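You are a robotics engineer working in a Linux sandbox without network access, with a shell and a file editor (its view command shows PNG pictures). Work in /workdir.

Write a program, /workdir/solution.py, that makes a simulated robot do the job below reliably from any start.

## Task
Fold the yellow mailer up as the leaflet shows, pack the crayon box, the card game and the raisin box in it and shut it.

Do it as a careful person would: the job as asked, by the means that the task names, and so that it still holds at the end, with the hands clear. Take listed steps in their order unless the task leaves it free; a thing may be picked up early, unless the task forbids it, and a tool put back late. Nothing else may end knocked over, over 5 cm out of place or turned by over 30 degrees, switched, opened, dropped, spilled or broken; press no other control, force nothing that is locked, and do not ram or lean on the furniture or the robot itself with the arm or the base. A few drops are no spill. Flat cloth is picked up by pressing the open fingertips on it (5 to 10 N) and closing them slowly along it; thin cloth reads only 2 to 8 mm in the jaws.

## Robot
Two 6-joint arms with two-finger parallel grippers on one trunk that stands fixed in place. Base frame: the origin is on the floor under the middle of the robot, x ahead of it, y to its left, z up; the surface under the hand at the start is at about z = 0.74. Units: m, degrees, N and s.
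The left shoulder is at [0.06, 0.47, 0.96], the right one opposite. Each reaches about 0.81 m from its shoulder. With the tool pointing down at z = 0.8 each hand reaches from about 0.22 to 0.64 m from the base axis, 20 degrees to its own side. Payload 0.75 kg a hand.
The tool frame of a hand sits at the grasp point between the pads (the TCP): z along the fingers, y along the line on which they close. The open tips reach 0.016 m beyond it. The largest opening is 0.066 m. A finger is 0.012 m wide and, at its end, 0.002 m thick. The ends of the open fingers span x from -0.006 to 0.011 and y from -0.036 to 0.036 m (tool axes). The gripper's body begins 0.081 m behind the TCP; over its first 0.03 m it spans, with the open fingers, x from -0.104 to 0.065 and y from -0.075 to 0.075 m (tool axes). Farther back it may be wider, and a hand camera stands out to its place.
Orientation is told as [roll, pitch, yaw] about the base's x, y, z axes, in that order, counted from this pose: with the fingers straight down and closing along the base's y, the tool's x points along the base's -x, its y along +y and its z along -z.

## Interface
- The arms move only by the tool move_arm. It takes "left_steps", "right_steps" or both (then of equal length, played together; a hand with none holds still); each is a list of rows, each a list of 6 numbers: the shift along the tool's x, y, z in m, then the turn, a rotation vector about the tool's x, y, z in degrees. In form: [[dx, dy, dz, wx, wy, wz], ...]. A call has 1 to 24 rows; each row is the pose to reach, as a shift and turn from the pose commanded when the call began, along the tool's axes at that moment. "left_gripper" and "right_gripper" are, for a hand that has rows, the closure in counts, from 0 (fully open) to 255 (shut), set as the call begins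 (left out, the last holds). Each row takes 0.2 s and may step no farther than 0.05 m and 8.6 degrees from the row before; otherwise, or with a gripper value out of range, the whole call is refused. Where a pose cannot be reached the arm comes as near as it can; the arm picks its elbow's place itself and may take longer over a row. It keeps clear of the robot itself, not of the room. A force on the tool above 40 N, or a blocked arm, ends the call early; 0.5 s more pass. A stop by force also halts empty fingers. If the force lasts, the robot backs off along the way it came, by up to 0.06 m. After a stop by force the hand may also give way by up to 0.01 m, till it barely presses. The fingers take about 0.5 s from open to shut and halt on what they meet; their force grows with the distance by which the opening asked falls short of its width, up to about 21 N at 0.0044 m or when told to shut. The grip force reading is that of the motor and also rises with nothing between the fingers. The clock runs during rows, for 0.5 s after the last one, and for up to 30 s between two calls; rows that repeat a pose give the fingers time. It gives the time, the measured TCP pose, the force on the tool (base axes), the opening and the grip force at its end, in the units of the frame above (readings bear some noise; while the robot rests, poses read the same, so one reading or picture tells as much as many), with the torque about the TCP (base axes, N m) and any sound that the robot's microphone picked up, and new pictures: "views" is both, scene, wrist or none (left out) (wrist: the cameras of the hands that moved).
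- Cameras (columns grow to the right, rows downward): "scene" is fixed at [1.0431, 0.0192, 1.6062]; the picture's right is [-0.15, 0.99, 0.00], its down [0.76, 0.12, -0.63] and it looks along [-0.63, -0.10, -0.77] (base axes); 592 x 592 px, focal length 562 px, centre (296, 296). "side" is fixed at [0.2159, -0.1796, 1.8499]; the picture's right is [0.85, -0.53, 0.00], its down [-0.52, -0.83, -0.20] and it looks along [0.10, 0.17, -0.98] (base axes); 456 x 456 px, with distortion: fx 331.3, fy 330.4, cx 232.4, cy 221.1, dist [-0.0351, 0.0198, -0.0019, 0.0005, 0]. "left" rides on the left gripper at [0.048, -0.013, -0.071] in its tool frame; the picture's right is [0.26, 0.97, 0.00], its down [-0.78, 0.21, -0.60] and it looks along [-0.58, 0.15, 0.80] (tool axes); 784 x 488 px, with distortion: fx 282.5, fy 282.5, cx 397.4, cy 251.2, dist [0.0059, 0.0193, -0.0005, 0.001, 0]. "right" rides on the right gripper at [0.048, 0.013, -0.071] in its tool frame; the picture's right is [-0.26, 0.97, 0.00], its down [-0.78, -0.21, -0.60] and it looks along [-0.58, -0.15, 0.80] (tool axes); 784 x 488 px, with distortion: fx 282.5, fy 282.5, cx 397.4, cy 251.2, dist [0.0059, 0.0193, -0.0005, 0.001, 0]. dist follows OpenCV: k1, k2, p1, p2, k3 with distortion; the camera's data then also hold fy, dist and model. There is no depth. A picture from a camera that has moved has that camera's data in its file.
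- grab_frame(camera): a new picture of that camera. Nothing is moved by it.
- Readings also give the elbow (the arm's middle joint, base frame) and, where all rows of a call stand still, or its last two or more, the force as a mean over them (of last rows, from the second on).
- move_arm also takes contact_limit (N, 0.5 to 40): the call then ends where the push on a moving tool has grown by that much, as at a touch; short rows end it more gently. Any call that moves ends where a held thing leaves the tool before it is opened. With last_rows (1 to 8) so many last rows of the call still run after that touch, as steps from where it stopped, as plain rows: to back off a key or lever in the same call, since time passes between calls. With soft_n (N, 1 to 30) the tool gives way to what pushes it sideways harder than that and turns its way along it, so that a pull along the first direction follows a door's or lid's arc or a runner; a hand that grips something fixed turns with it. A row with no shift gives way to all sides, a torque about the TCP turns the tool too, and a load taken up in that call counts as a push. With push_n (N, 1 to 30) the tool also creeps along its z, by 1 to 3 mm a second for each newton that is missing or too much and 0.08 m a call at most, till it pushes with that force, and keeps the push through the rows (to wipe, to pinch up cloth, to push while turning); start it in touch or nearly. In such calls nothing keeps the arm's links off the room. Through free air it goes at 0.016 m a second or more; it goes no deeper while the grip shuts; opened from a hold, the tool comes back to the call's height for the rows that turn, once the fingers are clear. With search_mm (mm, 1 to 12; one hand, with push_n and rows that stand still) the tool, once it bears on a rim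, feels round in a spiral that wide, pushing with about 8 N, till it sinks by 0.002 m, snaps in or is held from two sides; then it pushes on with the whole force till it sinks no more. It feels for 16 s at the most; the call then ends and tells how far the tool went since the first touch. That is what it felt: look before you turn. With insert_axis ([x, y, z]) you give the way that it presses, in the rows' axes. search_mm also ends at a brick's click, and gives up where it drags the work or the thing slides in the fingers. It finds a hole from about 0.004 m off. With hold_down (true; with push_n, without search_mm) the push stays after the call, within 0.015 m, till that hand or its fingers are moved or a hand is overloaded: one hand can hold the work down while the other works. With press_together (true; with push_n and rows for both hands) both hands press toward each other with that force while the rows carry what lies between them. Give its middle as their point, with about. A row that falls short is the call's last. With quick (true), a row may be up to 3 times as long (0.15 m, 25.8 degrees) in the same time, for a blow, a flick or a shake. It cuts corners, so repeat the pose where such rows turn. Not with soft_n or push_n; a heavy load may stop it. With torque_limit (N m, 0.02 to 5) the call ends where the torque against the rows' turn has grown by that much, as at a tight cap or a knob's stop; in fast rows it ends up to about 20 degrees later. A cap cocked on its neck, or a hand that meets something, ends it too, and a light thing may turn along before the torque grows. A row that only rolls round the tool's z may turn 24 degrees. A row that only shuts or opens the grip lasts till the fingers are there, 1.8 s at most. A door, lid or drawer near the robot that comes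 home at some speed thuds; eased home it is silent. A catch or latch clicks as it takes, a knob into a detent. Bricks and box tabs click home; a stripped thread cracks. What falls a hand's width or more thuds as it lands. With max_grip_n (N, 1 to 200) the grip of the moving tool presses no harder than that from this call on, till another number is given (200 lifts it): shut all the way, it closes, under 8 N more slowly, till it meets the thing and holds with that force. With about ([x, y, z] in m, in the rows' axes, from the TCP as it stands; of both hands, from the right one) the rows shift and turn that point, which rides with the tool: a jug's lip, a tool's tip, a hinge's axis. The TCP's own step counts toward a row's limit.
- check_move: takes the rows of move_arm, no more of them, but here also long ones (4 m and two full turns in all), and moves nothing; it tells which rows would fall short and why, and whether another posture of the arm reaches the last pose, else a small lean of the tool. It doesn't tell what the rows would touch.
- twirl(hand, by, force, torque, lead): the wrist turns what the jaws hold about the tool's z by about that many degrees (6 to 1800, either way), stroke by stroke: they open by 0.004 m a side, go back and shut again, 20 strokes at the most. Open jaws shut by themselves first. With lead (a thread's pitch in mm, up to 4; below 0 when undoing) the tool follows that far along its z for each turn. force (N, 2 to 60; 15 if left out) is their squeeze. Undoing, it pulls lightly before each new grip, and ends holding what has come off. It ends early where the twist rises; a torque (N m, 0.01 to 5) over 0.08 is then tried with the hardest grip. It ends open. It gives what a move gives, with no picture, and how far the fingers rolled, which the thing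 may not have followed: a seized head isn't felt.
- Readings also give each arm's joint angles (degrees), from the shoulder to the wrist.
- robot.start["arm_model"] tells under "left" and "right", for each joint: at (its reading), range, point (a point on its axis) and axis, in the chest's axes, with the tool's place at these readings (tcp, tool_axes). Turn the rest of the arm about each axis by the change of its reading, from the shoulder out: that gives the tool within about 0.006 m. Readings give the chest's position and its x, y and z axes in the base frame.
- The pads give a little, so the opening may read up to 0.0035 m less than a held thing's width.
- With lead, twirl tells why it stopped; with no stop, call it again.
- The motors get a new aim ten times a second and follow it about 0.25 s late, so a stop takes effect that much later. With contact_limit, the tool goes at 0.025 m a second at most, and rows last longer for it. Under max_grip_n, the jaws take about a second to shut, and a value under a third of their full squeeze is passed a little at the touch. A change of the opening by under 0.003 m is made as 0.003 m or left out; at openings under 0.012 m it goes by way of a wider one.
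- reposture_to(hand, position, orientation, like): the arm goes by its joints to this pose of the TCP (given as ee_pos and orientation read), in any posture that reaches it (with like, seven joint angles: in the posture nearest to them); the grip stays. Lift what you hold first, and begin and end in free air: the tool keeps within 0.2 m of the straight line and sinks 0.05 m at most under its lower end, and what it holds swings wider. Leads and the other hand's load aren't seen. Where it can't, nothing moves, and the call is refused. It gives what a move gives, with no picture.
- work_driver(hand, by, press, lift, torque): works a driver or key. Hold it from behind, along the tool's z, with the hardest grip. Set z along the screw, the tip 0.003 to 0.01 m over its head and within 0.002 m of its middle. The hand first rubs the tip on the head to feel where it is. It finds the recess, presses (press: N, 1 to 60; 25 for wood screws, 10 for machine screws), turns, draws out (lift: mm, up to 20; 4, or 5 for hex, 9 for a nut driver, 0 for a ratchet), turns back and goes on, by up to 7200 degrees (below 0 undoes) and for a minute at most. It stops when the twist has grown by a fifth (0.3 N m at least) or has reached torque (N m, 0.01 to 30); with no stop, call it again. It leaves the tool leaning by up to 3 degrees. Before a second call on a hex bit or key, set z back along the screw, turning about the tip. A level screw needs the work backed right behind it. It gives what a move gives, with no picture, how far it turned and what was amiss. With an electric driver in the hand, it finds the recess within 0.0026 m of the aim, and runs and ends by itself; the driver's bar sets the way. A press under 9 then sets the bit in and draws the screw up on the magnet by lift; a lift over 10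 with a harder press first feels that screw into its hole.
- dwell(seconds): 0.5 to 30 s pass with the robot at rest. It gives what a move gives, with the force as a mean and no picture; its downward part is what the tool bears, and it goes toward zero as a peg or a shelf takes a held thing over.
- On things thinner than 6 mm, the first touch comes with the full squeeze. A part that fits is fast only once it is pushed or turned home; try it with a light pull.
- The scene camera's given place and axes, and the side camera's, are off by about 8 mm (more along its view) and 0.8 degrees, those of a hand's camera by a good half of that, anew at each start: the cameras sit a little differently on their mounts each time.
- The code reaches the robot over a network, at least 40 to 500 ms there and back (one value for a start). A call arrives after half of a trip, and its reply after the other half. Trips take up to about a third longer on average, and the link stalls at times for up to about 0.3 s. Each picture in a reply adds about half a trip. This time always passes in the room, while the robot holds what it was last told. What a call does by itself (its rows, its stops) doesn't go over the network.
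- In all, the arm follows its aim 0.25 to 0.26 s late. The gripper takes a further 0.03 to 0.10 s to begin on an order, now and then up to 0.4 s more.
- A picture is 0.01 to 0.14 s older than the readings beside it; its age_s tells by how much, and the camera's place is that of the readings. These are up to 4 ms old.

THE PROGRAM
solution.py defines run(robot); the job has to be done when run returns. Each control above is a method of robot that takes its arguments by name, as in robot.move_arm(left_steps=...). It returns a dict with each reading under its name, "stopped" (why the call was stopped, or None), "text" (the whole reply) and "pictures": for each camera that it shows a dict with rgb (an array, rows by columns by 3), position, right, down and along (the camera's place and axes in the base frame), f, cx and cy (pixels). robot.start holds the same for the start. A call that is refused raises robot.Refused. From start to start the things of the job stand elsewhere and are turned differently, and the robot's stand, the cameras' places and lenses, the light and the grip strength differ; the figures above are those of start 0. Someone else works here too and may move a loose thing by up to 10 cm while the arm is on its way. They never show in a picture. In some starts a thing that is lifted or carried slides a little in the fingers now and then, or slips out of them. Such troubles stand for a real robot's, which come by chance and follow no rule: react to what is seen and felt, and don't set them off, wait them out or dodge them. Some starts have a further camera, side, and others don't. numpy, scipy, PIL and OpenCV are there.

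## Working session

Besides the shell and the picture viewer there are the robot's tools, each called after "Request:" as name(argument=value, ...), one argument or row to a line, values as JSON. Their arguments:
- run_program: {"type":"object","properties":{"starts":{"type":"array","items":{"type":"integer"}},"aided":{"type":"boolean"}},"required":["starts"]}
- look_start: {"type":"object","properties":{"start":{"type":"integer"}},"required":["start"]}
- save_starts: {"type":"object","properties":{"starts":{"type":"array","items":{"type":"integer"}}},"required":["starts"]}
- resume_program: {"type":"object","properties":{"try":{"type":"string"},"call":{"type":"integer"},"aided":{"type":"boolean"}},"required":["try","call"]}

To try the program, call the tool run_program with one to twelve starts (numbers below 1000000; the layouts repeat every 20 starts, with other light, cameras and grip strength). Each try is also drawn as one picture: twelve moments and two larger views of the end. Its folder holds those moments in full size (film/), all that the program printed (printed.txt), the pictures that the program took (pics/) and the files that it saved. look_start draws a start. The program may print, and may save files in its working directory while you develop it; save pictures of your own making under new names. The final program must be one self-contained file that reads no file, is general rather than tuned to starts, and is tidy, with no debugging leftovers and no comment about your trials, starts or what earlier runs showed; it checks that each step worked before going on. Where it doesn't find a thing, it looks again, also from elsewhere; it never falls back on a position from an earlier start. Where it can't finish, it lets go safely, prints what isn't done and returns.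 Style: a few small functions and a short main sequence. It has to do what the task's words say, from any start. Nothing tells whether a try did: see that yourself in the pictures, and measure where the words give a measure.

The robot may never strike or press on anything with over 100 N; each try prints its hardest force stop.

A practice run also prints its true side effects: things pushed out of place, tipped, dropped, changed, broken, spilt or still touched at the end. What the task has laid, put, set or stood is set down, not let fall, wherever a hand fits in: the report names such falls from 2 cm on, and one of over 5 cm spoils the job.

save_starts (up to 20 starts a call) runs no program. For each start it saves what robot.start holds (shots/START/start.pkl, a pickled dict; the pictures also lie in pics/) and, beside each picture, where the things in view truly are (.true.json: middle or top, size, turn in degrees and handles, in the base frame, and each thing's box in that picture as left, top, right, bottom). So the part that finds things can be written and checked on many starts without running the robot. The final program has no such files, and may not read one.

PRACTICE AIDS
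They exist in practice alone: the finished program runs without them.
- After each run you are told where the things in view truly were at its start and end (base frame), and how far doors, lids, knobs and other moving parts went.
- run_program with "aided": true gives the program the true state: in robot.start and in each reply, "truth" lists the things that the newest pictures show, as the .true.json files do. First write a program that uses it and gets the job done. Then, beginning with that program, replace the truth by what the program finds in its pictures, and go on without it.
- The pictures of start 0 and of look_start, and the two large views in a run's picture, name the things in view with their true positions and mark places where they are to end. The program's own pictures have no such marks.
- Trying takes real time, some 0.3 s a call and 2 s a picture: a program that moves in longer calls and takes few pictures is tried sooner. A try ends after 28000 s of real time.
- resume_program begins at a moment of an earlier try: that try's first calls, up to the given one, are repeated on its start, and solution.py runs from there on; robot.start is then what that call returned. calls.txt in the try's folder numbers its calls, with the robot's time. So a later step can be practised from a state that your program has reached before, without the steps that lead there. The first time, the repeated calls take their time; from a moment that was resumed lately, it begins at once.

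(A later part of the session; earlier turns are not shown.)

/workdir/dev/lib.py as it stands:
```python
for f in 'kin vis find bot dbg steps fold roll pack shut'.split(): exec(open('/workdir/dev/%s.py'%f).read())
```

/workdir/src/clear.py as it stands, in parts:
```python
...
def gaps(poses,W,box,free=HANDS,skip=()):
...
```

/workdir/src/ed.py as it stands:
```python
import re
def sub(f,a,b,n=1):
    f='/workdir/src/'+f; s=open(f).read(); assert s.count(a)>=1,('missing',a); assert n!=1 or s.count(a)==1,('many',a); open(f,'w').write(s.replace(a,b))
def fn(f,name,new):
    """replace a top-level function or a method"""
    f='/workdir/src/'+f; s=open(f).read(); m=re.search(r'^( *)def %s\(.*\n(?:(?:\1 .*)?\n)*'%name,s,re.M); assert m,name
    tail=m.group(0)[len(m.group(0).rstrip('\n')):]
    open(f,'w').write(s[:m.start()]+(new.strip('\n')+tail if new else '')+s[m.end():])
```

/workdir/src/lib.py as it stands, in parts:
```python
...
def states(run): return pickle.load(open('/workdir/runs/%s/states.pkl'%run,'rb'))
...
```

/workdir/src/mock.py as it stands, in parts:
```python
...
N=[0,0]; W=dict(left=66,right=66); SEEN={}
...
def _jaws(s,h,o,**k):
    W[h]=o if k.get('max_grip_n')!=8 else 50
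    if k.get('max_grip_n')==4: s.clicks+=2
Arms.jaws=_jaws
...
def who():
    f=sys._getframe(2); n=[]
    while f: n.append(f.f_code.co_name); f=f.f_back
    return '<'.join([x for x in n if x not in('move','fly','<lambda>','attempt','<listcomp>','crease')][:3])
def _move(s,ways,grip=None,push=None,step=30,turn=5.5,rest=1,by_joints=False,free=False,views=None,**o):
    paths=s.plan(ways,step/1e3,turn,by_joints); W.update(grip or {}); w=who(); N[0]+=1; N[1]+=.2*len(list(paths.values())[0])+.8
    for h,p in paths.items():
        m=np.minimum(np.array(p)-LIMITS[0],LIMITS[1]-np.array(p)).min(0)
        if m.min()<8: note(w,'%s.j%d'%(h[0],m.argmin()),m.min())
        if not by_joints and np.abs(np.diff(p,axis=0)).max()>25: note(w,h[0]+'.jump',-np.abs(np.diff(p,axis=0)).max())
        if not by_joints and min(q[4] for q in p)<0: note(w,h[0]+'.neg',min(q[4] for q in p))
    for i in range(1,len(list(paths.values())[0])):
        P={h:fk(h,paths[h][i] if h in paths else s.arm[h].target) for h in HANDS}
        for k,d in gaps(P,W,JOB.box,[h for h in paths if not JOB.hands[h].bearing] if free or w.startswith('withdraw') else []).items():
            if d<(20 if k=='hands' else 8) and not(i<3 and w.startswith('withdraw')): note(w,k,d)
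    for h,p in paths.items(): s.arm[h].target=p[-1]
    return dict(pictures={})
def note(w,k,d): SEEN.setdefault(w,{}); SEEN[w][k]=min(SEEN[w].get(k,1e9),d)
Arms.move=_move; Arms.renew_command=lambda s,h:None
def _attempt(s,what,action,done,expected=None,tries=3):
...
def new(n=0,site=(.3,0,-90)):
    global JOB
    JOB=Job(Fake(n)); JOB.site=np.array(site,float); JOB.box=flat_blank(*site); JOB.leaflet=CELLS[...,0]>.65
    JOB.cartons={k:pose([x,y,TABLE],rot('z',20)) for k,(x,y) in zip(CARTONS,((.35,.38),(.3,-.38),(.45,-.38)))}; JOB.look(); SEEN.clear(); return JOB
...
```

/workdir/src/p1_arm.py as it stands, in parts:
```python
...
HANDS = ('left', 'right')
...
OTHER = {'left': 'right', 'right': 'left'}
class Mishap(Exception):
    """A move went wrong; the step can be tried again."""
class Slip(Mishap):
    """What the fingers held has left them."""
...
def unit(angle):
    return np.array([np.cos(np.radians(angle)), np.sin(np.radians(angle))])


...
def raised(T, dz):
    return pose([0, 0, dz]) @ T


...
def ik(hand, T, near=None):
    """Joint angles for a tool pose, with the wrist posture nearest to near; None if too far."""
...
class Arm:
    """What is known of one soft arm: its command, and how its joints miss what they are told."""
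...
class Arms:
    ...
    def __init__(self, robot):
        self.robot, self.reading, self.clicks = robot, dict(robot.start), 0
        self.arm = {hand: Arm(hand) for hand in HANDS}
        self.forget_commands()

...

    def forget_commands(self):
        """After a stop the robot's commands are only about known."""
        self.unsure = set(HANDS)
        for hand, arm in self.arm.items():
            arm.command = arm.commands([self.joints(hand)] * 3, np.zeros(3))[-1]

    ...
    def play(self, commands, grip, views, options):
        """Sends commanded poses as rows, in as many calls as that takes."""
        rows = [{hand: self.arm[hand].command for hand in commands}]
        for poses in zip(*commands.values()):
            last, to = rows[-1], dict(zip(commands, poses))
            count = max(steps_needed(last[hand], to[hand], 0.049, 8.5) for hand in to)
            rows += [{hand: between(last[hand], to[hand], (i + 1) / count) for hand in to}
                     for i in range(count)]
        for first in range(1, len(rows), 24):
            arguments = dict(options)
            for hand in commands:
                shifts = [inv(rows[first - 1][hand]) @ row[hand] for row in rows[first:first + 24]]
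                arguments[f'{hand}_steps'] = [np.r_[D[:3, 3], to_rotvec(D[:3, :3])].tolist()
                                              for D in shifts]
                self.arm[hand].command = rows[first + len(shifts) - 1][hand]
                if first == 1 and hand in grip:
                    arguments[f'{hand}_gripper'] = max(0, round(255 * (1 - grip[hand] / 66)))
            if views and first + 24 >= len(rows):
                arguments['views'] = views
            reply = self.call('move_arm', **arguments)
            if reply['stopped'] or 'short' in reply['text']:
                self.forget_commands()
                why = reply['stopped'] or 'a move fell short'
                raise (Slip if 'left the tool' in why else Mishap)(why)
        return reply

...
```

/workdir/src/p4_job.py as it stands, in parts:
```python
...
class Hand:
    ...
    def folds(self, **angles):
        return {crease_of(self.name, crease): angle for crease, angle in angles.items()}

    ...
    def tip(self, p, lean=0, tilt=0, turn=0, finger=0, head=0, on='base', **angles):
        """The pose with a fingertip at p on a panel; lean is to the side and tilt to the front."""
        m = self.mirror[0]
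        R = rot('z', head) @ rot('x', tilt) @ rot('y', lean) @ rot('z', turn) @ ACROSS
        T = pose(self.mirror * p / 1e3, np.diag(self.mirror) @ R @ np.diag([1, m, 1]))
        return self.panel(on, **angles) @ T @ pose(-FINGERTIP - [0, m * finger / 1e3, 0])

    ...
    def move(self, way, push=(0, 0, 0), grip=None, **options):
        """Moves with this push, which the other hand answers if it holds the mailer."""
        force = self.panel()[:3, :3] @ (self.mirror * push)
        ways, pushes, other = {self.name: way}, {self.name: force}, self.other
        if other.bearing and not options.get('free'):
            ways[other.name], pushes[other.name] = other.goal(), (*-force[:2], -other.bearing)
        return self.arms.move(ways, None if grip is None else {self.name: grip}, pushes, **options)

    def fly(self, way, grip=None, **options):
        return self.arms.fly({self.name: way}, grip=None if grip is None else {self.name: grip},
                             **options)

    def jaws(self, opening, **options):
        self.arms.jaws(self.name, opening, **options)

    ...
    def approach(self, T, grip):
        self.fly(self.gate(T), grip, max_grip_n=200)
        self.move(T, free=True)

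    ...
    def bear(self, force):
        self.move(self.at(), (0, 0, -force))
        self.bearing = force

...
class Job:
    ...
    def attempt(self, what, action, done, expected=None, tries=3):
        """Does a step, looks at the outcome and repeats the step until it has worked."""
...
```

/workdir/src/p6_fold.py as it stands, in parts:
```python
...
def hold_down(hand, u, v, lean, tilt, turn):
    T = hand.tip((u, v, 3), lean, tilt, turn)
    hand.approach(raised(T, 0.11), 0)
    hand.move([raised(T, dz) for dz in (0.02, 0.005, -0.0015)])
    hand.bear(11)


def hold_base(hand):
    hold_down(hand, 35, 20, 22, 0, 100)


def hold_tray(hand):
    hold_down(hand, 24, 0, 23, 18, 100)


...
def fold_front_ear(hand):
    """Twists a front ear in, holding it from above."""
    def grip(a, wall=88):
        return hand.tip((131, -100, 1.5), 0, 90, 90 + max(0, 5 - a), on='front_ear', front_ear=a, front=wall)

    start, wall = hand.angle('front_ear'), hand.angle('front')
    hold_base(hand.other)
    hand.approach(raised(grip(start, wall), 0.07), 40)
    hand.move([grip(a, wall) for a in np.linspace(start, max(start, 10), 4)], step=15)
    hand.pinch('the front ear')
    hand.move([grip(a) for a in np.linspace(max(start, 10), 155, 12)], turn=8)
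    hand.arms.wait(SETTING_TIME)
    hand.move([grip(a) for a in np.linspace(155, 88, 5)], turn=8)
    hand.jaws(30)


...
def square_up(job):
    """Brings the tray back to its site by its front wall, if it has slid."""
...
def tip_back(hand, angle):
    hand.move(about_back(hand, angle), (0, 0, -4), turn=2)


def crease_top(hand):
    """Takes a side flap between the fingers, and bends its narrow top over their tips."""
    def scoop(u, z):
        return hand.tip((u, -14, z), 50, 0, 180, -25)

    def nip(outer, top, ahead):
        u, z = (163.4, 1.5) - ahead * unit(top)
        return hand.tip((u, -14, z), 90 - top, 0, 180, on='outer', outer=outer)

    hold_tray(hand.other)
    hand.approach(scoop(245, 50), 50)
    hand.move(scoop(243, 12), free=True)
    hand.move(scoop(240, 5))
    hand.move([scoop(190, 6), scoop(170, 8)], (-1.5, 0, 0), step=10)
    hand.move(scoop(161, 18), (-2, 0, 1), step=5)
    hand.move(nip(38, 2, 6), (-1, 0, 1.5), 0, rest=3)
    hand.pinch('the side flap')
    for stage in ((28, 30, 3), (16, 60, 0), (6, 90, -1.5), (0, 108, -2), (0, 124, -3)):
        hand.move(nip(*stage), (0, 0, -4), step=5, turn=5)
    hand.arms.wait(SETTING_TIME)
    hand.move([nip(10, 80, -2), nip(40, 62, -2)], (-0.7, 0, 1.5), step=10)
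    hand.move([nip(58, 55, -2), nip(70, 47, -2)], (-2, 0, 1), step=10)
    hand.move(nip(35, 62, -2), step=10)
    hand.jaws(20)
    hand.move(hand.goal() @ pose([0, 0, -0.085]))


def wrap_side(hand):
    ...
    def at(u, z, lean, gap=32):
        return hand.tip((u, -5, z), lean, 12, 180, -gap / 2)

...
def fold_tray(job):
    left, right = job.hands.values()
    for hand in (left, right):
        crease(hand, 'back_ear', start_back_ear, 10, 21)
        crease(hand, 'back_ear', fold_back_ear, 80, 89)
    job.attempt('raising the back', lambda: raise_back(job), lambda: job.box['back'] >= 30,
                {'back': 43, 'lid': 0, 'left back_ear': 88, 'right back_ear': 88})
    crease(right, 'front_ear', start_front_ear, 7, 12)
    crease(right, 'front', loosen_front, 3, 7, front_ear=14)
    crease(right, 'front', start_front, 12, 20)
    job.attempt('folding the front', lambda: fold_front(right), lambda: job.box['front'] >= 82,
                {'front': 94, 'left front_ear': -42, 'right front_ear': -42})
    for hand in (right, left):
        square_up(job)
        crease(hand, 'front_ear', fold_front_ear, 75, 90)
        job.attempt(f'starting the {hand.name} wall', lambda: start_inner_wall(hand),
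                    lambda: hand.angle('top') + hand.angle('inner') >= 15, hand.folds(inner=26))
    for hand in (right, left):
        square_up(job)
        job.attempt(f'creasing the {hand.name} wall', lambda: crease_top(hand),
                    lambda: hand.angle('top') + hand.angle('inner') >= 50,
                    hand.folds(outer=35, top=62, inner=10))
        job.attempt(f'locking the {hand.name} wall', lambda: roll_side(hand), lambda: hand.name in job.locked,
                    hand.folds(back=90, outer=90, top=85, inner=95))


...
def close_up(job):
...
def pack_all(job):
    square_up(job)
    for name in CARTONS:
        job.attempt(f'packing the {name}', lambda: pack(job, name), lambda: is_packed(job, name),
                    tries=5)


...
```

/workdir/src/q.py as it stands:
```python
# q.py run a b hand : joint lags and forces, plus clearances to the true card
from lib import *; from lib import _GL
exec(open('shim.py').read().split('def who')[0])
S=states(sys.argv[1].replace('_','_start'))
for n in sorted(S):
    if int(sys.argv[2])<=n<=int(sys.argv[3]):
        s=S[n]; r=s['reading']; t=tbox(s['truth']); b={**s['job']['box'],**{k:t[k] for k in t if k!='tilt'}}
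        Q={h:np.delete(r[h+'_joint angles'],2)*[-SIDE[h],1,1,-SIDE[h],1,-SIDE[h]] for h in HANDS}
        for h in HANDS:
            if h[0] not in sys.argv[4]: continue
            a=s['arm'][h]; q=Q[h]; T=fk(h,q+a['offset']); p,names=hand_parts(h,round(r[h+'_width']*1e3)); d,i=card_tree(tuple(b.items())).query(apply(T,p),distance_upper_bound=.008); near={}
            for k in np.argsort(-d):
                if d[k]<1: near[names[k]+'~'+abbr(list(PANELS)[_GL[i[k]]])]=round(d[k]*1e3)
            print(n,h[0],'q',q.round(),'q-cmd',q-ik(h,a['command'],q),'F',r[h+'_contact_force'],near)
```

```bash
cd /workdir; ls runs | tail -20; ls runs/077_start0; src/lg 077_0; src/tr 077_0 392 480; cat dev/roll.py dev/e_roll.py dev/shut.py
```

```text
072_start0
073_start0
074_start0
075_start0
075_start12
075_start13
075_start16
075_start17
075_start20
075_start5
075_start9
076_start0
076_start12
076_start13
076_start16
076_start17
076_start20
076_start5
076_start9
077_start0
calls.txt
film
film.png
log.txt
pics
pictures0.pkl
printed.txt
solution.py
states.pkl
trace.txt
== 077_0
392 creasing right wall -> front=82(79) back=41(42) RO=33(33) RT=64(58) RI=6(10) (407,-12,-90)
422 locking right wall -> front=81(79) back=86(87) (408,-12,-88)
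442 STOP wrap_side:17<roll_side:8 stopped in row 2 (right hand): held thing left tool; commanded pose is now measured one []
442   MISHAP stopped in row 2 (right hand): held thing left tool; commanded pose is now measured one ['roll_side', 'wrap_side', '_hmove', 'move'] -> front=83(81) back=45(46) LFE=91(79) RO=50(50) RT=50
450 FAILURE locking right wall did not work
450 FAILURE locking right wall did not work
450 end t=1160 real=198 cpu=13
392 creasing the right wall t=1015
396 hold_down:3 l[-2,9,11] | front=92 @406,-11,-89 
397 bear:1 l[1,-6,-3] | front=87 
398 approach:1 r[-1,2,-2]w50.1 | front=86 
399 approach:2 r[-1,0,-2] | @407,-11,-89 
400 crease_top:11 r[0,4,3]
401 crease_top:12 l[1,-7,-3] r[1,3,1]
402 crease_top:13 l[1,-10,-3] r[-1,0,3] | front=85 RO=10 RT=7 RI=17 
403 crease_top:14 l[1,-10,-3] r[-2,2,6] | RO=24 RT=6 RI=15 
404 crease_top:15 l[1,-9,-3] r[-1,1,5]w2.4 | RO=43 RT=-4 RI=6 
405 pinch:1 r[-1,1,5]w2.4
406 crease_top:18 l[1,-11,-3] r[4,-7,-5] | front=84 RO=23 RT=35 RI=10 @404,-13,-91 
407 crease_top:18 l[1,-11,-4] r[1,-5,-2] | RO=15 RT=60 @405,-13,-90 
408 crease_top:18 l[1,-11,-4] r[3,-4,-1] | RO=6 RT=83 RI=11 @405,-12,-90 
409 crease_top:18 l[1,-11,-4] r[4,-3,0] | RO=-0 RT=93 RI=19 @406,-12,-90 
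410 crease_top:18 l[1,-11,-4] r[4,-2,0] | RFE=99 RT=106 RI=22 
411 crease_top:19 | front=83 RFE=100 RT=108 RI=20 
412 crease_top:20 l[2,-10,-4] r[0,0,7] | front=85 LO=1 RFE=93 RO=42 RT=54 RI=8 @407,-11,-89,t1 
413 crease_top:21 l[2,-8,-3] r[-2,-1,7] | front=86 RO=72 RT=38 RI=7 @407,-12,-89,t1 
414 crease_top:22 l[0,-12,-4] r[3,-1,1] | front=83 RO=34 RT=58 @407,-12,-89 
415 crease_top:23 r[5,1,1]w20.4 | front=82 RO=33 RI=10 
416 crease_top:24 l[0,-12,-4] r[8,0,2]
418 withdraw:10 l[-2,3,3] | front=79 @407,-12,-90 
422 look front=82(79) back=41(42) RO=33(33) RT=64(58) RI=6(10) @403,-11,-90.0 (407,-12,-90)
422 locking the right wall t=1102
425 take_back_ear:3 l[1,1,4]
426 pinch:1 l[0,1,4]w2.1 | LBE=88 @407,-13,-90 
427 stand_back:5 l[0,0,-1] | back=59 LBE=89 @407,-12,-89 
428 stand_back:5 l[1,-1,-1] | back=73 LBE=88 @408,-12,-89 
429 stand_back:5 l[1,-1,-1] | back=87 LBE=87 LO=0 @408,-12,-88 
432 look front=81(79) back=86(87) @404,-9,-88.9 (408,-12,-88)
433 approach:1 r[1,5,0]w32.4 | LFE=88 
435 wrap_side:10 l[4,0,-2] r[5,5,1] | LBE=88 RO=45 RT=102 RI=11 @411,-9,-87 
436 wrap_side:11 l[3,-1,-3] r[-3,-2,-1] | LBE=90 RBE=90 RO=90 RT=64 RI=14 @408,-8,-89 
437 wrap_side:12 l[3,-1,-3] r[-2,-4,1] | RFE=95 RO=88 RT=76 RI=21 
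438 wrap_side:13 l[3,-1,-4] r[-2,-4,0] | LBE=89 RFE=91 RO=89 RT=71 RI=69 
439 wrap_side:14 l[4,-2,-4] r[8,17,15] | LFE=81 LBE=86 RFE=89 RT=70 RI=85 @415,-10,-85 
440 wrap_side:15 l[4,-2,-4] r[6,20,24] | RI=84 
441 wrap_side:17 l[4,-2,-4] r[2,21,24]w24.9 | RI=88 
442 wrap_side:17 l[4,-2,-4] r[2,17,19]w16.5 | RFE=90 RT=67 RI=104 
442 STOP wrap_side:17 stopped in row 2 (right hand): the held thing left the tool; the commanded pose is now the measured one []
442 MISHAP stopped in row 2 (right hand): the held thing left the tool; the commanded pose is now the measured one ['roll_side', 'wrap_side', '_hmove', 'move']
443 withdraw:10 l[-1,-3,-1] r[-1,2,4] | front=81 back=91 lid=-1 LFE=79 LBE=83 LO=3 RFE=89 @413,-15,-84,t3 
444 withdraw:9 l[-2,1,3]w17.1 | back=46 LO=0 RT=53 RI=51 @406,-15,-83 
445 withdraw:10 l[-2,4,5] | RBE=86 RO=50 
446 renew_command:4 l[-1,1,3]
447 renew_command:4 r[1,1,2]
450 look front=83(81) back=45(46) LFE=91(79) RO=50(50) RT=50(53) RI=54(51) @403,-13,-83.3 (406,-15,-83)
450 FAILURE locking the right wall did not work
450 FAILURE locking the right wall did not work
450 end t=1160 real=198 cpu=13
def back_crank(b,h): return lambda a,slant=53:ear_grip(b,h,a,88,slant,0,(119,99))
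def stand_back(b,h,end=83):
    """turns the back wall nearly upright by its ear"""
    grip=back_crank(b,h); a0=b.box['back']
    fly(b,{h:raised(grip(a0,35),.05)},grip={h:.04})
    b.move({h:grip(a0,50)},step=.015,hold=1); pinch(b,h)
    b.move({h:[grip(a) for a in np.linspace(a0,end,5)[1:]]},step=.01,hold=1,push={h:(0,0,-3)}); rep(b,'stood',('side','scene'))
def snd(r): return [l for l in r['text'].split('\n') if 'ound' in l or 'click' in l]
def wall_pose(b,h): return lambda u,z,lean=32,gap=0:b.tip(h,(u,-12,z),lean,20,180,gap/2)
def pusher(b,h,down):
    def go(way,F,tag,**kw):
        k=other(h); f=b.force(h,F)
        r=b.move({h:way,k:b.goal(k)},push={h:f,k:(-f[0],-f[1],-down)},hold=1,**kw); rep(b,tag+str(snd(r)))
    return go
def raise_side(b,h,down):
    at=wall_pose(b,h); go=pusher(b,h,down)
    fly(b,{h:at(250,60)},grip={h:0})
    go([at(240,13),at(205,13),at(186,16)],(-.7,0,0),'under',step=.012)
    go([at(172,30),at(157,50)],(-1.2,0,.5),'35',step=.008)
    go([at(140,65),at(118,77),at(105,81)],(-1.3,0,0),'85',step=.008)
def iron_top(b,h,down):
    go=pusher(b,h,down); at=lambda u,z,lean=72:b.tip(h,(u,-8,z),lean,12,180)
    go([at(98,80,50),at(90,78,65)],(-2,0,-.5),'over',step=.006,turn=3)
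    go([at(85,74)],(-3,0,-3),'over2',step=.004)
    go([at(81,70)],(-4,0,-8),'iron',step=.003)
    go([at(76,69)],(-4,0,-12),'iron2',step=.003); print(b.where(h))
    b.call('dwell',seconds=30)
    go([at(84,80),at(110,84,60),at(150,80,50),at(170,85,50)],(0,0,0),'rest',step=.008)
def wrap_side(b,h,down):
    go=pusher(b,h,down); at=lambda u,z,lean,gap:b.tip(h,(u,-12,z),lean,12+8*(lean<30),180,-gap/2)
    go([at(185,60,50,50),at(160,40,50,50)],(0,0,0),'set',grip={h:.05},step=.015)
    go([at(138,42,50,50),at(119,52,50,50),at(101,55,50,50)],(-1.5,0,0),'up',step=.008)
    go([at(101,50,32,34)],(-1.5,0,-.5),'32',grip={h:.034},step=.004,turn=3)
    go([at(101,42,22,28),at(101,36,12,28)],(-.5,0,-1),'12',turn=2,grip={h:.028})
    go([at(101,30,0,28),at(101,22,0,28)],(0,0,-1),'0',turn=3,step=.006)
    go([at(99.5,22,0,9)],(0,0,-2),'shut',grip={h:0},step=.005,max_grip_n=200)
def drop_tabs(b,h):
    at=wall_pose(b,h)
    b.move({h:b.goal(h)},grip={h:0},hold=3,max_grip_n=4)
    r=b.move({h:at(90.5,12,0,9)},step=.002,hold=2,push={h:(0,0,-6)}); rep(b,'down'+str(snd(r)),('side','scene'))
def leave_wall(b,h):
    at=wall_pose(b,h); b.move({h:[at(85,20,0,20),at(85,90,0,20)]},grip={h:.02},max_grip_n=200,step=.015); rep(b,'out',('side','scene'))
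HIGH=(.36,-.2,.96,80,25,75)
def peek(b,tag):
    fly(b,both(HIGH),hold=1); rep(b,tag,('side','scene','left','right')); use_truth(b)
def run(robot):
    b=Bot(robot,('029_start16',204))
    try:
        hold(b,'left',50,-15,0,20,40); rep(b,'held'); use_truth(b)
        stand_back(b); use_truth(b); span_walls(b); use_truth(b); roll(b,'right'); rep(b,'rolled')
        let_go(b,'left',.1); peek(b,'all')
    finally: b.save()
def spot(b,h,p,on,**folds): return apply(inv(b.frame())@b.tip(h,p,on=on,**folds),[.004,0,.016])*[-SIDE[h]*1e3,1e3,1e3]
def front_way(b,h): return [b.tip(h,p,25,back,-90) for p,back in (((170,-85,110),10),((10,-75,90),15),((-15,-57,76),15),((-15,-57,60),10),((-15,-57,44),2))]
def steady(b,h):
    """holds the tray by its front wall"""
    way=front_way(b,h)
    fly(b,{h:way[0]},grip={h:.024},max_grip_n=200); b.move({h:way[1:3]},free=True)
    b.move({h:way[3:]},step=.012,hold=1); pinch(b,h)
    b.move({h:b.at(h)},hold=1,push={h:(0,0,-6)}); print('steady',b.where(h))
def unsteady(b,h):
    b.move({h:b.at(h)},grip={h:.024},hold=2); b.move({h:front_way(b,h)[-2::-1]},step=.02)
def crease_tuck(b,h,end=115):
    at=lambda a,back=0:b.tip(h,(55,250,1.5),90,0,0,0,25,'tuck',tuck=a,lid=0)@pose([0,0,-back/1e3])
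    fly(b,{h:at(0,80)},grip={h:.03},max_grip_n=200); b.move({h:at(0)},step=.02,hold=1); pinch(b,h)
    for part in np.array_split(np.linspace(0,end,10)[1:],3):
        b.move({h:[at(a) for a in part]},turn=6,hold=1,push={h:(0,0,-1)}); rep(b,'tuck%d'%part[-1],('side','scene'))
    b.call('dwell',seconds=30)
    b.move({h:[at(a) for a in np.linspace(end,60,5)]},turn=6,hold=1)
    b.move({},grip={h:.016},hold=2); b.move({h:at(60,90)}); rep(b,'tuck rest',('side','scene'))
def wing_push(b,h): return lambda a,off=2,r=44,give=8:b.tip(h,spot(b,h,(87+r,178,-off),'wing',wing=a,lid=give*cs(a)[0]),65,0,90,head=22-.27*a)
def crease_wing(b,h,end=160):
    at=wing_push(b,h); go=pusher(b,h,6)
    fly(b,{h:at(0,0,110,0)},grip={h:0}); b.move({h:[at(0,18,75,0),at(0,12,44,0)]},free=True)
    for part in np.array_split(np.linspace(0,end,13)[1:],6):
        go([at(a) for a in part],1.7*np.r_[cs(-90-part.mean()),0],'wing%d'%part[-1],step=.01)
    b.call('dwell',seconds=30)
    go([at(a,give=0) for a in np.linspace(end,70,7)],(0,0,0),'back',step=.008)
    b.move({h:at(70,70,44,0)}); rep(b,'wing rest',('side','scene'))
def fork(b,h,lid,tuck,tilt,gap,off=0):
    """the open hand over the lid's corner, its front fingertip on the tuck flap"""
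    return b.tip(h,spot(b,h,(10,272,-off),'tuck',lid=lid,tuck=tuck),28,tilt,-90,gap/2)@pose([.009,0,0])
def shut_lid(b,h):
    def go(way,F,tag,**kw):
        r=b.move({h:way},push={h:b.force(h,F)},hold=1,**kw); rep(b,tag+str(snd(r)),('side','scene'))
    fly(b,{h:pose([0,.15*SIDE[h],.02])@fork(b,h,0,55,5,60,18)},grip={h:.06}); b.move({h:fork(b,h,0,55,5,60,18)},free=True)
    go([fork(b,h,0,55,2,60),fork(b,h,7,68,-3,60)],(0,0,-2),'68',step=.008)
    go([fork(b,h,10,90,-9,60)],(0,0,-2.8),'90',step=.008)
    go([fork(b,h,12,110,-15,60)],(0,0,-2.8),'110',step=.008)
    go([fork(b,h,12,110,-15,46)],(0,0,-2.8),'clamp',grip={h:.046},step=.01); use_truth(b)
    for lid in (30,45,55,61): go([fork(b,h,lid,110,lid-27,46)],(0,.3,-1.5),'lid%d'%lid,step=.008); use_truth(b)
    press=lambda lid,tilt:b.tip(h,spot(b,h,(10,196,0),'lid',lid=lid),28,tilt,-90,-23)@pose([.009,0,0])
    go([press(66,15)],(0,-.5,-1.5),'off',step=.008)
    go([press(78,5)],(0,0,-3),'78',step=.008)
    go([press(90,-5)],(0,0,-6),'90',step=.006)
    go([press(90,-5)],(0,0,-12),'home')
    let_go(b,h,.08); rep(b,'end',('side','scene'))
```

View /workdir/runs/077_start0/film.png

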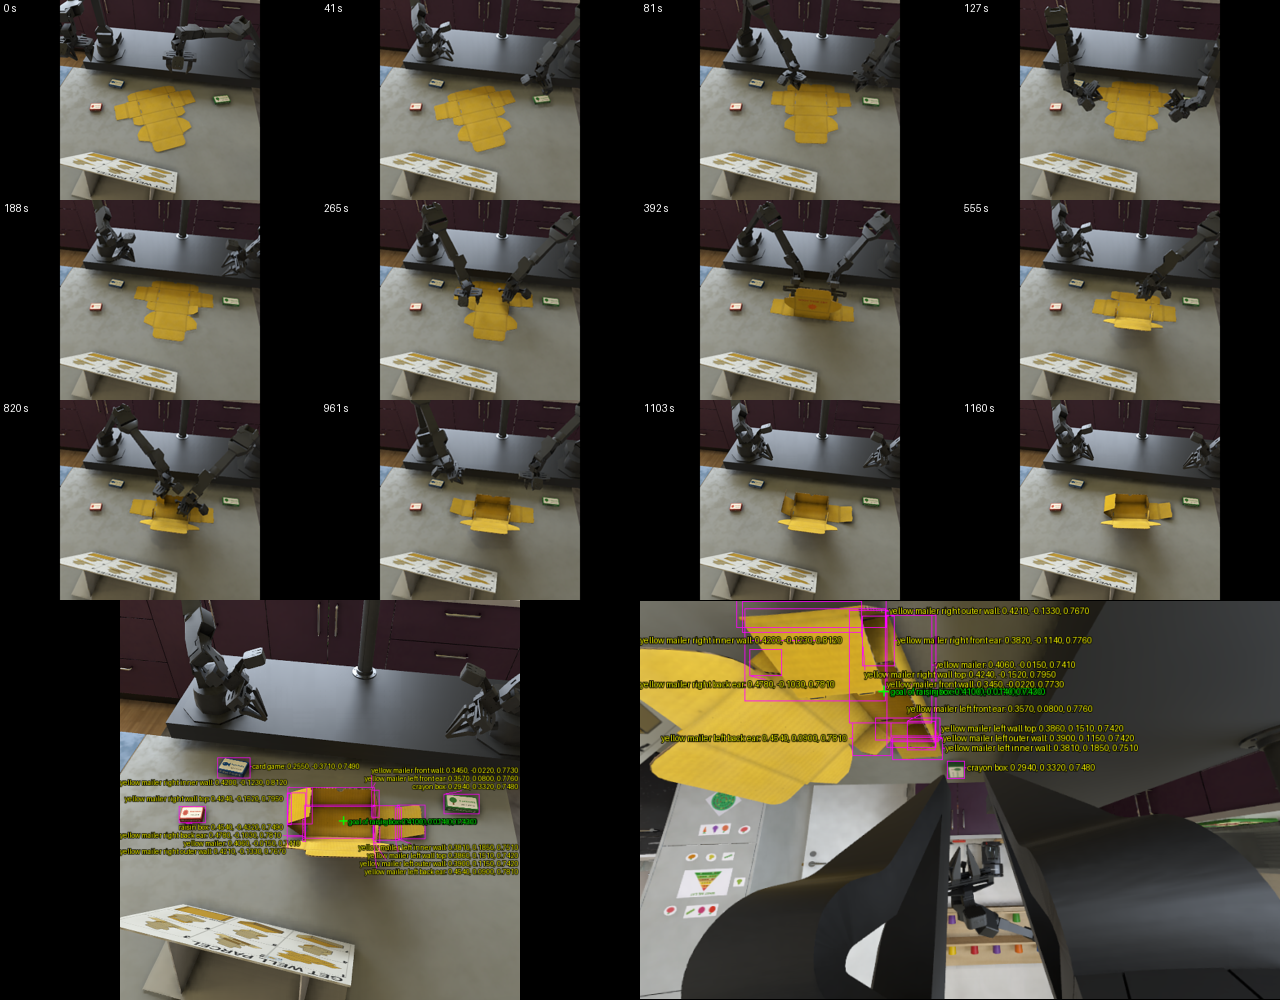

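```bash
cd /workdir/src; tail -12 ../runs/077_start0/calls.txt | cut -c1-220; python q.py 077_0 436 445 lr; cat > t.py <<'E'
from lib import *
S=states('077_start0')
for n in (440,441,443,444):
    s=S[n]
    for h in HANDS: print(n,h,np.array(s['reading'][h+'_ee_pos'])*1e3, s['arm'][h]['command'][:3,3]*1e3, s['arm'][h]['push'])
E
python t.py
```

```text
439 1140.9 s move_arm
440 1142.3 s move_arm
441 1143.4 s move_arm
442 1145.3 s move_arm
443 1148.5 s move_arm
444 1149.7 s move_arm
445 1152.9 s move_arm
446 1153.7 s reposture_to
447 1154.5 s reposture_to
448 1159.5 s move_arm
449 1159.8 s grab_frame
450 1159.9 s grab_frame
436 l q [-59.  38.  99.  65.  38.  65.] q-cmd [ 1.2 -0.  -0.1  0.2  0.6 -0.1] F [-0.5, 3.7, 8.8] {'tip~LBE': 1, 'fing~LFE': 1, 'tip~LFE': 2}
436 r q [ 34.  30. 114.  93.  34. -56.] q-cmd [-0.5  2.   0.7 -0.5 -0.2  0.1] F [-0.4, -2.2, -6.0] {'tip~RO': 1, 'tip~RI': 6}
437 l q [-59.  38.  99.  65.  38.  65.] q-cmd [ 1.2 -0.  -0.1  0.2  0.5 -0.1] F [0.1, 4.6, 7.7] {'tip~LBE': 1, 'fing~LFE': 0, 'tip~LFE': 2}
437 r q [ 42.  28. 109.  50.  20.  -9.] q-cmd [-0.2  1.1  0.9 -0.6  0.3  0.4] F [-1.3, -1.3, -1.8] {'tip~RI': 1, 'tip~RO': 0}
438 l q [-59.  38. 100.  65.  38.  65.] q-cmd [ 0.6  0.1 -0.   0.5  0.1 -0.2] F [1.2, 0.9, 6.6] {'fing~LFE': 1, 'tip~LBE': 1, 'tip~LFE': 2}
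438 r q [49. 33. 96. -2. 32. 46.] q-cmd [-0.  -0.1  0.5  0.2 -0.1  0. ] F [-3.0, -3.6, 4.5] {'fing~RT': 8, 'd405~lid': 4, 'tip~RI': 3, 'fing~RO': 7, 'd405~RW': 2, 'd405~tuck': 7, 'tip~RO': 2}
439 l q [-59.  38. 100.  64.  38.  65.] q-cmd [ 0.4  0.  -0.1 -0.   0.1 -0.2] F [-0.6, 1.9, 8.8] {'tip~LBE': 1, 'fing~LFE': 1, 'tip~LFE': 2}
439 r q [ 50.  38.  87. -15.  44.  64.] q-cmd [-2.2 -1.5  0.2 -0.4 -0.7  4.5] F [-4.8, -12.7, 16.1] {'tip~RO': 6, 'tip~RI': 2, 'd405~RW': 2, 'fing~RT': 5, 'fing~RO': 5, 'd405~lid': 3}
440 l q [-59.  38. 100.  64.  38.  65.] q-cmd [ 0.4  0.  -0.1 -0.   0.1 -0.2] F [-0.7, 1.2, 8.3] {'tip~LBE': 1, 'fing~LFE': 1, 'tip~LFE': 2}
440 r q [ 50.  38.  87. -16.  43.  65.] q-cmd [-2.2 -2.6 -0.6 -1.  -0.8  5. ] F [-5.3, -13.7, 26.1] {'tip~RI': 3, 'tip~RO': 2, 'd405~lid': 3, 'fing~RT': 2, 'd405~tuck': 7, 'd405~RW': 1, 'fing~RO': 2}
441 l q [-59.  38. 100.  64.  38.  65.] q-cmd [ 0.4  0.  -0.1 -0.   0.1 -0.3] F [-1.2, 2.5, 6.6] {'tip~LBE': 1, 'fing~LFE': 1, 'tip~LFE': 2}
441 r q [ 50.  38.  87. -16.  43.  64.] q-cmd [-1.9 -1.6 -1.  -0.4 -0.6  5.4] F [1.1, -3.5, 21.5] {'tip~RO': 1, 'tip~RI': 3, 'fing~RT': 2, 'd405~tuck': 7, 'd405~lid': 4, 'd405~RW': 1, 'fing~RO': 1}
443 l q [-59.  38. 100.  63.  38.  65.] q-cmd [-0.1 -0.1 -0.5  0.2  0.3  0.6] F [0.4, -2.2, 4.3] {'fing~LFE': 2, 'tip~LBE': 1, 'tip~LFE': 0}
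443 r q [ 50.  10. 118. -17.  39.  65.] q-cmd [-0.   0.9 -0.5  0.2 -0.  -0.2] F [5.5, 8.0, -2.0] {}
444 l q [-59.  38.  99.  63.  38.  66.] q-cmd [ 0.1  1.4  0.3 -0.5  0.2  0.7] F [0.6, -1.3, -5.5] {'tip~LBE': 7, 'fing~LFE': 1}
444 r q [ 50.  10. 119. -17.  39.  65.] q-cmd [-0.   0.9 -0.4  0.2 -0.  -0.2] F [6.2, 5.9, -1.6] {}
445 l q [-66.  10. 129.  62.  42.  60.] q-cmd [ 0.5  1.1 -0.5 -0.3  0.2  0.7] F [2.0, -6.4, -2.9] {}
445 r q [ 50.  10. 119. -17.  39.  65.] q-cmd [-0.   0.9 -0.4  0.2 -0.  -0.2] F [5.2, 6.5, -1.6] {}
440 left [412.8  98.4 783.5] [410.1  95.3 783.1] [-0. -0. -4.]
440 right [422.6 -92.6 794.3] [396.9 -88.7 766.6] [ 0.  0. -3.]
441 left [412.8  98.4 783.5] [410.1  95.3 783.1] [-0. -0. -4.]
441 right [423.1 -91.4 794. ] [401.9 -89.7 774. ] [ 0.  0. -1.]
443 left [409.1  96.7 783.2] [407.4  99.1 779.3] [-0. -0. -4.]
443 right [ 337.7 -191.6  870. ] [ 337.4 -192.5  873.7] [0. 0. 0.]
444 left [409.8  95.1 786.5] [412.7  87.8 801.2] [0. 0. 0.]
444 right [ 337.7 -191.6  870. ] [ 337.4 -192.5  873.7] [0. 0. 0.]
```

```bash
cd /workdir/src; cat > t.py <<'E'
from ed import *
sub('p1_arm.py','''    def forget_commands(self):
        """After a stop the robot's commands are only about known."""
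        self.unsure = set(HANDS)
        for hand, arm in self.arm.items():
            arm.command''','''    def forget_commands(self, hands=HANDS):
        """After a stop the robot's commands are only about known."""
        self.unsure.update(hands)
        for hand in hands:
            arm = self.arm[hand]
            arm.command''')
sub('p1_arm.py','''        self.arm = {hand: Arm(hand) for hand in HANDS}
''','''        self.arm, self.unsure = {hand: Arm(hand) for hand in HANDS}, set()
''')
sub('p1_arm.py','''            if reply['stopped'] or 'short' in reply['text']:
                self.forget_commands()
                why = reply['stopped'] or 'a move fell short'
                raise (Slip if 'left the tool' in why else Mishap)(why)
''','''            why = reply['stopped'] or ''
            if 'left the tool' in why:
                self.forget_commands([hand for hand in commands if f'{OTHER[hand]} hand' not in why])
                raise Slip(why)
            if why or 'short' in reply['text']:
                self.forget_commands()
                raise Mishap(why or 'a move fell short')
''')
sub('p4_job.py','''    def fly(self, way, grip=None, **options):''','''    def press_on(self, way, *push_and_grip, **options):
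        """A move in which the card may come between the fingers and leave them again."""
        for _ in range(3):
            with suppress(Slip):
                return self.move(way, *push_and_grip, **options)

    def fly(self, way, grip=None, **options):''')
fn('p6_fold.py','hold_tray','')
sub('p6_fold.py','''    hold_tray(hand.other)
    hand.approach(scoop''','''    hold_base(hand.other)
    hand.approach(scoop''')
sub('p6_fold.py','''    hand.move([nip(10, 80, -2), nip(40, 62, -2)], (-0.7, 0, 1.5), step=10)
    hand.move([nip(58, 55, -2), nip(70, 47, -2)], (-2, 0, 1), step=10)
    hand.move(nip(35, 62, -2), step=10)
''','''    hand.move([nip(6, 90, -2), nip(14, 66, -2)], step=10)
''')
fn('p6_fold.py','wrap_side','''
def astride(hand, u, z, lean=0, finger=0):
    """The hand over a side wall, with its slim side toward the lid."""
    return hand.tip((u, -8, z), lean, 8, 0, finger)


def wrap_side(hand):
    """Stands a side wall up by its top, and wraps it down over the ears between the fingers."""
    def behind(a, off=0):
        return astride(hand, *(98.3 + off, 1.5) + (66 + a / 10) * unit(a), 24, -25)

    start = hand.angle('outer') + 4
    hand.approach(raised(behind(start, 38), 0.04), 50)
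    hand.move(behind(start, 14), step=15)
    hand.move([behind(a) for a in np.linspace(start, 92, 7)], (-2.5, 0, 0.3), step=8)
    hand.press_on(astride(hand, 86, 70, 24, -25), (-1.5, 0, -1), step=6)
    for gap, lean, z in ((50, 24, 49), (42, 20, 44), (36, 13, 34), (30, 6, 24), (24, 2, 16), (18, 0, 12)):
        hand.press_on(astride(hand, 101, z, lean, gap / 2), (-gap / 40, 0, -1), gap, step=6, turn=3)
    hand.press_on(astride(hand, 95, 12), (0, 0, 0), 0, rest=3)
''')
fn('p6_fold.py','roll_side','''
def hold_side(hand):
    hand.approach(astride(hand, 95, 90), 30)
    hand.move(astride(hand, 95, 16), step=15)
    hand.jaws(0)
    hand.bear(6)


def roll_side(hand):
    """Rolls a side wall over the ears until its two tabs click into the base."""
    job, keeper = hand.job, hand.other
    (hold_side if job.locked else stand_back)(keeper)
    clicks = job.arms.clicks
    wrap_side(hand)
    for force in (4, 2, 200, 3):
        if job.arms.clicks < clicks + 2:
            hand.press_on(astride(hand, 95, 14), (0, 0, 0), 0, rest=3, max_grip_n=force)
            hand.press_on(astride(hand, 95, 7), (0, 0, -3), step=2, rest=2)
            for angle in () if job.locked or force != 3 else (3, -6, -3):
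                if job.arms.clicks < clicks + 2:
                    tip_back(keeper, angle)
    if job.arms.clicks > clicks:
        job.locked.add(hand.name)
''')
sub('p6_fold.py','''                    lambda: hand.angle('top') + hand.angle('inner') >= 15, hand.folds(inner=26))
    for hand in (right, left):
        square_up(job)
        job.attempt(f'creasing the {hand.name} wall', lambda: crease_top(hand),
                    lambda: hand.angle('top') + hand.angle('inner') >= 50,
                    hand.folds(outer=35, top=62, inner=10))
''','''                    lambda: hand.angle('top') + hand.angle('inner') >= 15, hand.folds(inner=26))
        job.attempt(f'creasing the {hand.name} wall', lambda: crease_top(hand),
                    lambda: hand.angle('top') + hand.angle('inner') >= 50,
                    hand.folds(outer=15, top=62, inner=10))
    for hand in (right, left):
        square_up(job)
''')
sub('mock.py',"if k.get('max_grip_n')==4: s.clicks+=2","")
sub('mock.py',"w=who(); N[0]+=1;","w=who(); s.clicks+=2*(o.get('max_grip_n')==4); N[0]+=1;")
sub('mock.py',"""            if d<(20 if k=='hands' else 8) and not(i<3 and w.startswith('withdraw')): note(w,k,d)
""","""            if d<(20 if k=='hands' else 8) and not(i<3 and w.startswith('withdraw')): note(w,k,d)
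        if not free:
            for k,d in gaps(P,W,JOB.box,list(paths),('tip','fing')).items():
                if d<8: note(w,k,d)
""")
E
python t.py; cat > e.py <<'E'
RESUME=[('076_0',392),('076_12',475),('076_13',462),('076_5',405)]
def steps(job):
    left,right=job.hands.values()
    for hand in (right, left):
        square_up(job)
        job.attempt(f'creasing the {hand.name} wall', lambda: crease_top(hand),
                    lambda: hand.angle('top') + hand.angle('inner') >= 50,
                    hand.folds(outer=15, top=62, inner=10),tries=2)
    for hand in (right, left):
        square_up(job)
        job.attempt(f'locking the {hand.name} wall', lambda: roll_side(hand), lambda: hand.name in job.locked,
                    hand.folds(back=90, outer=90, top=85, inner=95),tries=1)
    pack_all(job); close_up(job)
E
time python mock.py | cut -c1-420
```

```text
raising the back | raise_back<_attempt: l.d405~tuck=0 r.d405~tuck=0 l.d405~LW=1 r.d405~RW=1 | release<raise_back<_attempt: l.rail~tuck=1 l.d405~tuck=2 r.rail~tuck=1 r.d405~tuck=2
folding the front | hold_down<loosen_front<_attempt: l.d405~LBE=6 | bear<hold_down<loosen_front: l.d405~LBE=6 | pry<loosen_front<_attempt: l.d405~LBE=6 hands=18 | withdraw<_attempt: l.d405~LBE=6
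folding the front | hold_down<start_front<_attempt: l.d405~LBE=7 | bear<hold_down<start_front: l.d405~LBE=7 | pry<start_front<_attempt: l.d405~LBE=7 | withdraw<_attempt: l.d405~LBE=7
folding the front | hold_down<fold_front<_attempt: l.d405~LBE=2 | bear<hold_down<fold_front: l.d405~LBE=2 | swing<fold_front<_attempt: l.d405~LBE=2 hands=13 | fold_front<_attempt: l.d405~LBE=2 hands=13 | withdraw<_attempt: l.d405~LBE=2
folding the right front_ear | fold_front_ear<_attempt: hands=17
creasing the right wall | crease_top<_attempt: r.rail~front=7 r.cam~front=2 r.cam~RFE=4
folding the left front_ear | hold_down<hold_base<fold_front_ear: r.d405~RI=2 | bear<hold_down<hold_base: r.d405~RI=2 | fold_front_ear<_attempt: r.d405~RI=2 hands=17 | withdraw<_attempt: r.d405~RI=1
starting the left wall | hold_down<hold_base<start_inner_wall: r.d405~RI=2 | bear<hold_down<hold_base: r.d405~RI=2 | pry<start_inner_wall<_attempt: r.d405~RI=2 | withdraw<_attempt: r.d405~RI=1
creasing the left wall | hold_down<hold_base<crease_top: r.d405~RI=2 | bear<hold_down<hold_base: r.d405~RI=2 | crease_top<_attempt: r.d405~RI=2 l.rail~front=7 l.cam~front=2 l.cam~LFE=4 | withdraw<_attempt: r.d405~RI=1
!! locking the right wall the right hand cannot reach its place [<FrameSummary file /workdir/src/p6_fold.py, line 286 in roll_side>, <FrameSummary file /workdir/src/p6_fold.py, line 265 in wrap_side>]
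!! locking the left wall the left hand cannot reach its place [<FrameSummary file /workdir/src/p6_fold.py, line 286 in roll_side>, <FrameSummary file /workdir/src/p6_fold.py, line 265 in wrap_side>]
locking the left wall | approach<take_back_ear<stand_back: r~plate=0 | stand_back<roll_side<_attempt: r.cam~RW=0 | withdraw<_attempt: r.tip~RI=3
folding the lid | shut_lid<_attempt<close_up: l.cam~tuck=2 l.rail~tuck=1 l.jump=-31 l.rail~LW=1
[430, 1349.799999999998]
real	0m7.205s
user	0m7.322s
sys	0m0.076s
```

```bash
cd /workdir/src; cat > t.py <<'E'
from mock import *
np.set_printoptions(suppress=True,precision=0,linewidth=170)
j=new(); h=j.hands['right']
for site in ((.4,0,-90),(.42,.02,-94),(.38,-.02,-86),(.42,-.02,-86)):
  j.place=site; print(site)
  for lean,tilt in ((24,8),(20,8),(16,8),(24,16),(20,16),(24,0)):
    print(lean,tilt,*[ik('right',h.tip((u,-8,z),lean,tilt,0,-25))[3:] for u,z in ((200,110),(200,60),(175,22),(140,58),(96,76),(56,70))])
E
python t.py
```

```text
(0.4, 0, -90)
24 8 [ 34.  33. 180.] [ 44.  26. 168.] [ 52.  21. 163.] [  37.   25. -178.] [  28.   28. -164.] [  24.   29. -156.]
20 8 [  24.   34. -170.] [  32.   26. -179.] [ 37.  21. 179.] [  25.   26. -165.] [  19.   31. -153.] [  15.   32. -147.]
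16 8 [  16.   36. -161.] [  21.   28. -167.] [  23.   22. -166.] [  15.   29. -154.] [  11.   34. -145.] [   8.   37. -139.]
24 16 [ 37.  22. 175.] [ 57.  16. 153.] [ 77.  12. 137.] [ 42.  14. 176.] [  24.   17. -161.] [  16.   19. -150.]
20 16 [  23.   23. -170.] [ 36.  15. 176.] [ 48.  10. 167.] [  20.   16. -161.] [   9.   21. -146.] [   4.   23. -137.]
24 0 [  32.   43. -177.] [ 39.  36. 175.] [ 43.  31. 173.] [  36.   35. -174.] [  31.   38. -164.] [  29.   39. -158.]
(0.42, 0.02, -94)
24 8 [  30.   31. -170.] [ 41.  23. 178.] [ 47.  19. 174.] [  32.   24. -166.] [  23.   28. -153.] [  19.   30. -146.]
20 8 [  21.   33. -160.] [  27.   25. -168.] [  31.   20. -169.] [  20.   27. -154.] [  14.   32. -144.] [  11.   34. -138.]
16 8 [  13.   36. -152.] [  16.   27. -156.] [  17.   23. -154.] [  11.   30. -144.] [   7.   36. -137.] [   5.   39. -132.]
24 16 [  29.   20. -171.] [ 49.  13. 169.] [ 67.   9. 153.] [  28.   13. -164.] [  13.   18. -145.] [   7.   21. -136.]
20 16 [  15.   22. -155.] [  24.   14. -165.] [  28.    9. -167.] [   9.   17. -144.] [   2.   23. -134.] [  -1.   26. -127.]
24 0 [  32.   41. -170.] [  38.   34. -177.] [  42.   29. -179.] [  34.   34. -166.] [  28.   38. -156.] [  25.   39. -150.]
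(0.38, -0.02, -86)
24 8 [ 36.  35. 171.] [ 45.  28. 160.] [ 54.  23. 154.] [ 41.  26. 172.] [  33.   28. -174.] [  29.   28. -166.]
20 8 [  27.   36. -179.] [ 35.  28. 172.] [ 41.  22. 168.] [  30.   27. -175.] [  23.   30. -163.] [  19.   31. -155.]
16 8 [  19.   37. -170.] [  24.   28. -177.] [  28.   23. -177.] [  19.   29. -164.] [  14.   33. -153.] [  11.   34. -147.]
24 16 [ 42.  25. 163.] [ 61.  19. 143.] [ 80.  15. 127.] [ 52.  16. 160.] [  34.   17. -177.] [  26.   17. -165.]
20 16 [ 29.  25. 177.] [ 44.  17. 161.] [ 60.  12. 148.] [  32.   16. -178.] [  18.   19. -159.] [  11.   21. -149.]
24 0 [ 33.  45. 176.] [ 38.  38. 169.] [ 44.  33. 166.] [ 37.  37. 178.] [  33.   39. -172.] [  31.   38. -165.]
(0.42, -0.02, -86)
24 8 [ 34.  39. 172.] [ 41.  32. 163.] [ 47.  27. 159.] [ 37.  31. 174.] [  31.   33. -174.] [  28.   33. -167.]
20 8 [ 26.  39. 180.] [ 32.  32. 173.] [ 36.  27. 171.] [  28.   31. -176.] [  22.   35. -165.] [  19.   35. -158.]
16 8 [  19.   40. -172.] [  23.   32. -177.] [  25.   27. -177.] [  19.   33. -166.] [  14.   37. -157.] [  12.   38. -151.]
24 16 [ 39.  29. 164.] [ 52.  22. 149.] [ 64.  18. 140.] [ 45.  20. 164.] [  33.   22. -178.] [  26.   22. -168.]
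20 16 [ 28.  28. 176.] [ 39.  21. 164.] [ 48.  16. 158.] [  29.   20. -179.] [  19.   23. -163.] [  14.   24. -154.]
24 0 [ 31.  49. 177.] [ 35.  42. 171.] [ 39.  37. 169.] [ 34.  41. 179.] [  31.   43. -171.] [  29.   43. -166.]
```

```bash
cd /workdir/src; cat > t.py <<'E'
from ed import *
fn('p6_fold.py','astride','''
def astride(hand, u, z, lean=0, finger=0):
    """The hand over a side wall, its slim side toward the lid; far out it turns to spare the wrist."""
    return hand.tip((u, -8, z), lean, 8, -np.interp(u - finger, (80, 190), (0, 1.5 * lean)), finger)
''')
sub('p6_fold.py','''    hold_base(hand.other)
    hand.approach(scoop''','''    hold_down(hand.other, 35, -8, 12, 6, 0)
    hand.approach(scoop''')
sub('p6_fold.py','''hand.folds(inner=26))
        job.attempt(f'creasing''','''hand.folds(inner=26))
    for hand in (right, left):
        square_up(job)
        job.attempt(f'creasing''')
E
python t.py; python mock.py | cut -c1-420 | tail -n +5
```

```text
folding the right front_ear | fold_front_ear<_attempt: hands=17
folding the left front_ear | fold_front_ear<_attempt: hands=17
creasing the right wall | crease_top<_attempt: r.rail~front=7 r.cam~front=2 hands=12 r.cam~RFE=4
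creasing the left wall | crease_top<_attempt: l.rail~front=7 l.cam~front=2 hands=12 l.cam~LFE=4
locking the right wall | withdraw<_attempt: r.tip~RFE=1 r.tip~RI=1 r.tip~RT=7
locking the left wall | withdraw<_attempt: l.tip~LFE=1 l.tip~LI=1 l.tip~LT=7 r.tip~RFE=0 r.tip~RT=1
folding the lid | shut_lid<_attempt<close_up: l.cam~tuck=2 l.rail~tuck=1 l.jump=-31 l.rail~LW=1
[474, 1424.1999999999987]
```

```bash
cd /workdir/src; python - <<'E'
from ed import *
sub('p6_fold.py','hold_down(hand.other, 35, -8, 12, 6, 0)','hold_down(hand.other, 40, -8, 14, 6, 0)')
sub('p6_fold.py','(u, -14, z)','(u, -5, z)',2)
E
./mk dbg e.py
```

```text
(no output)
```

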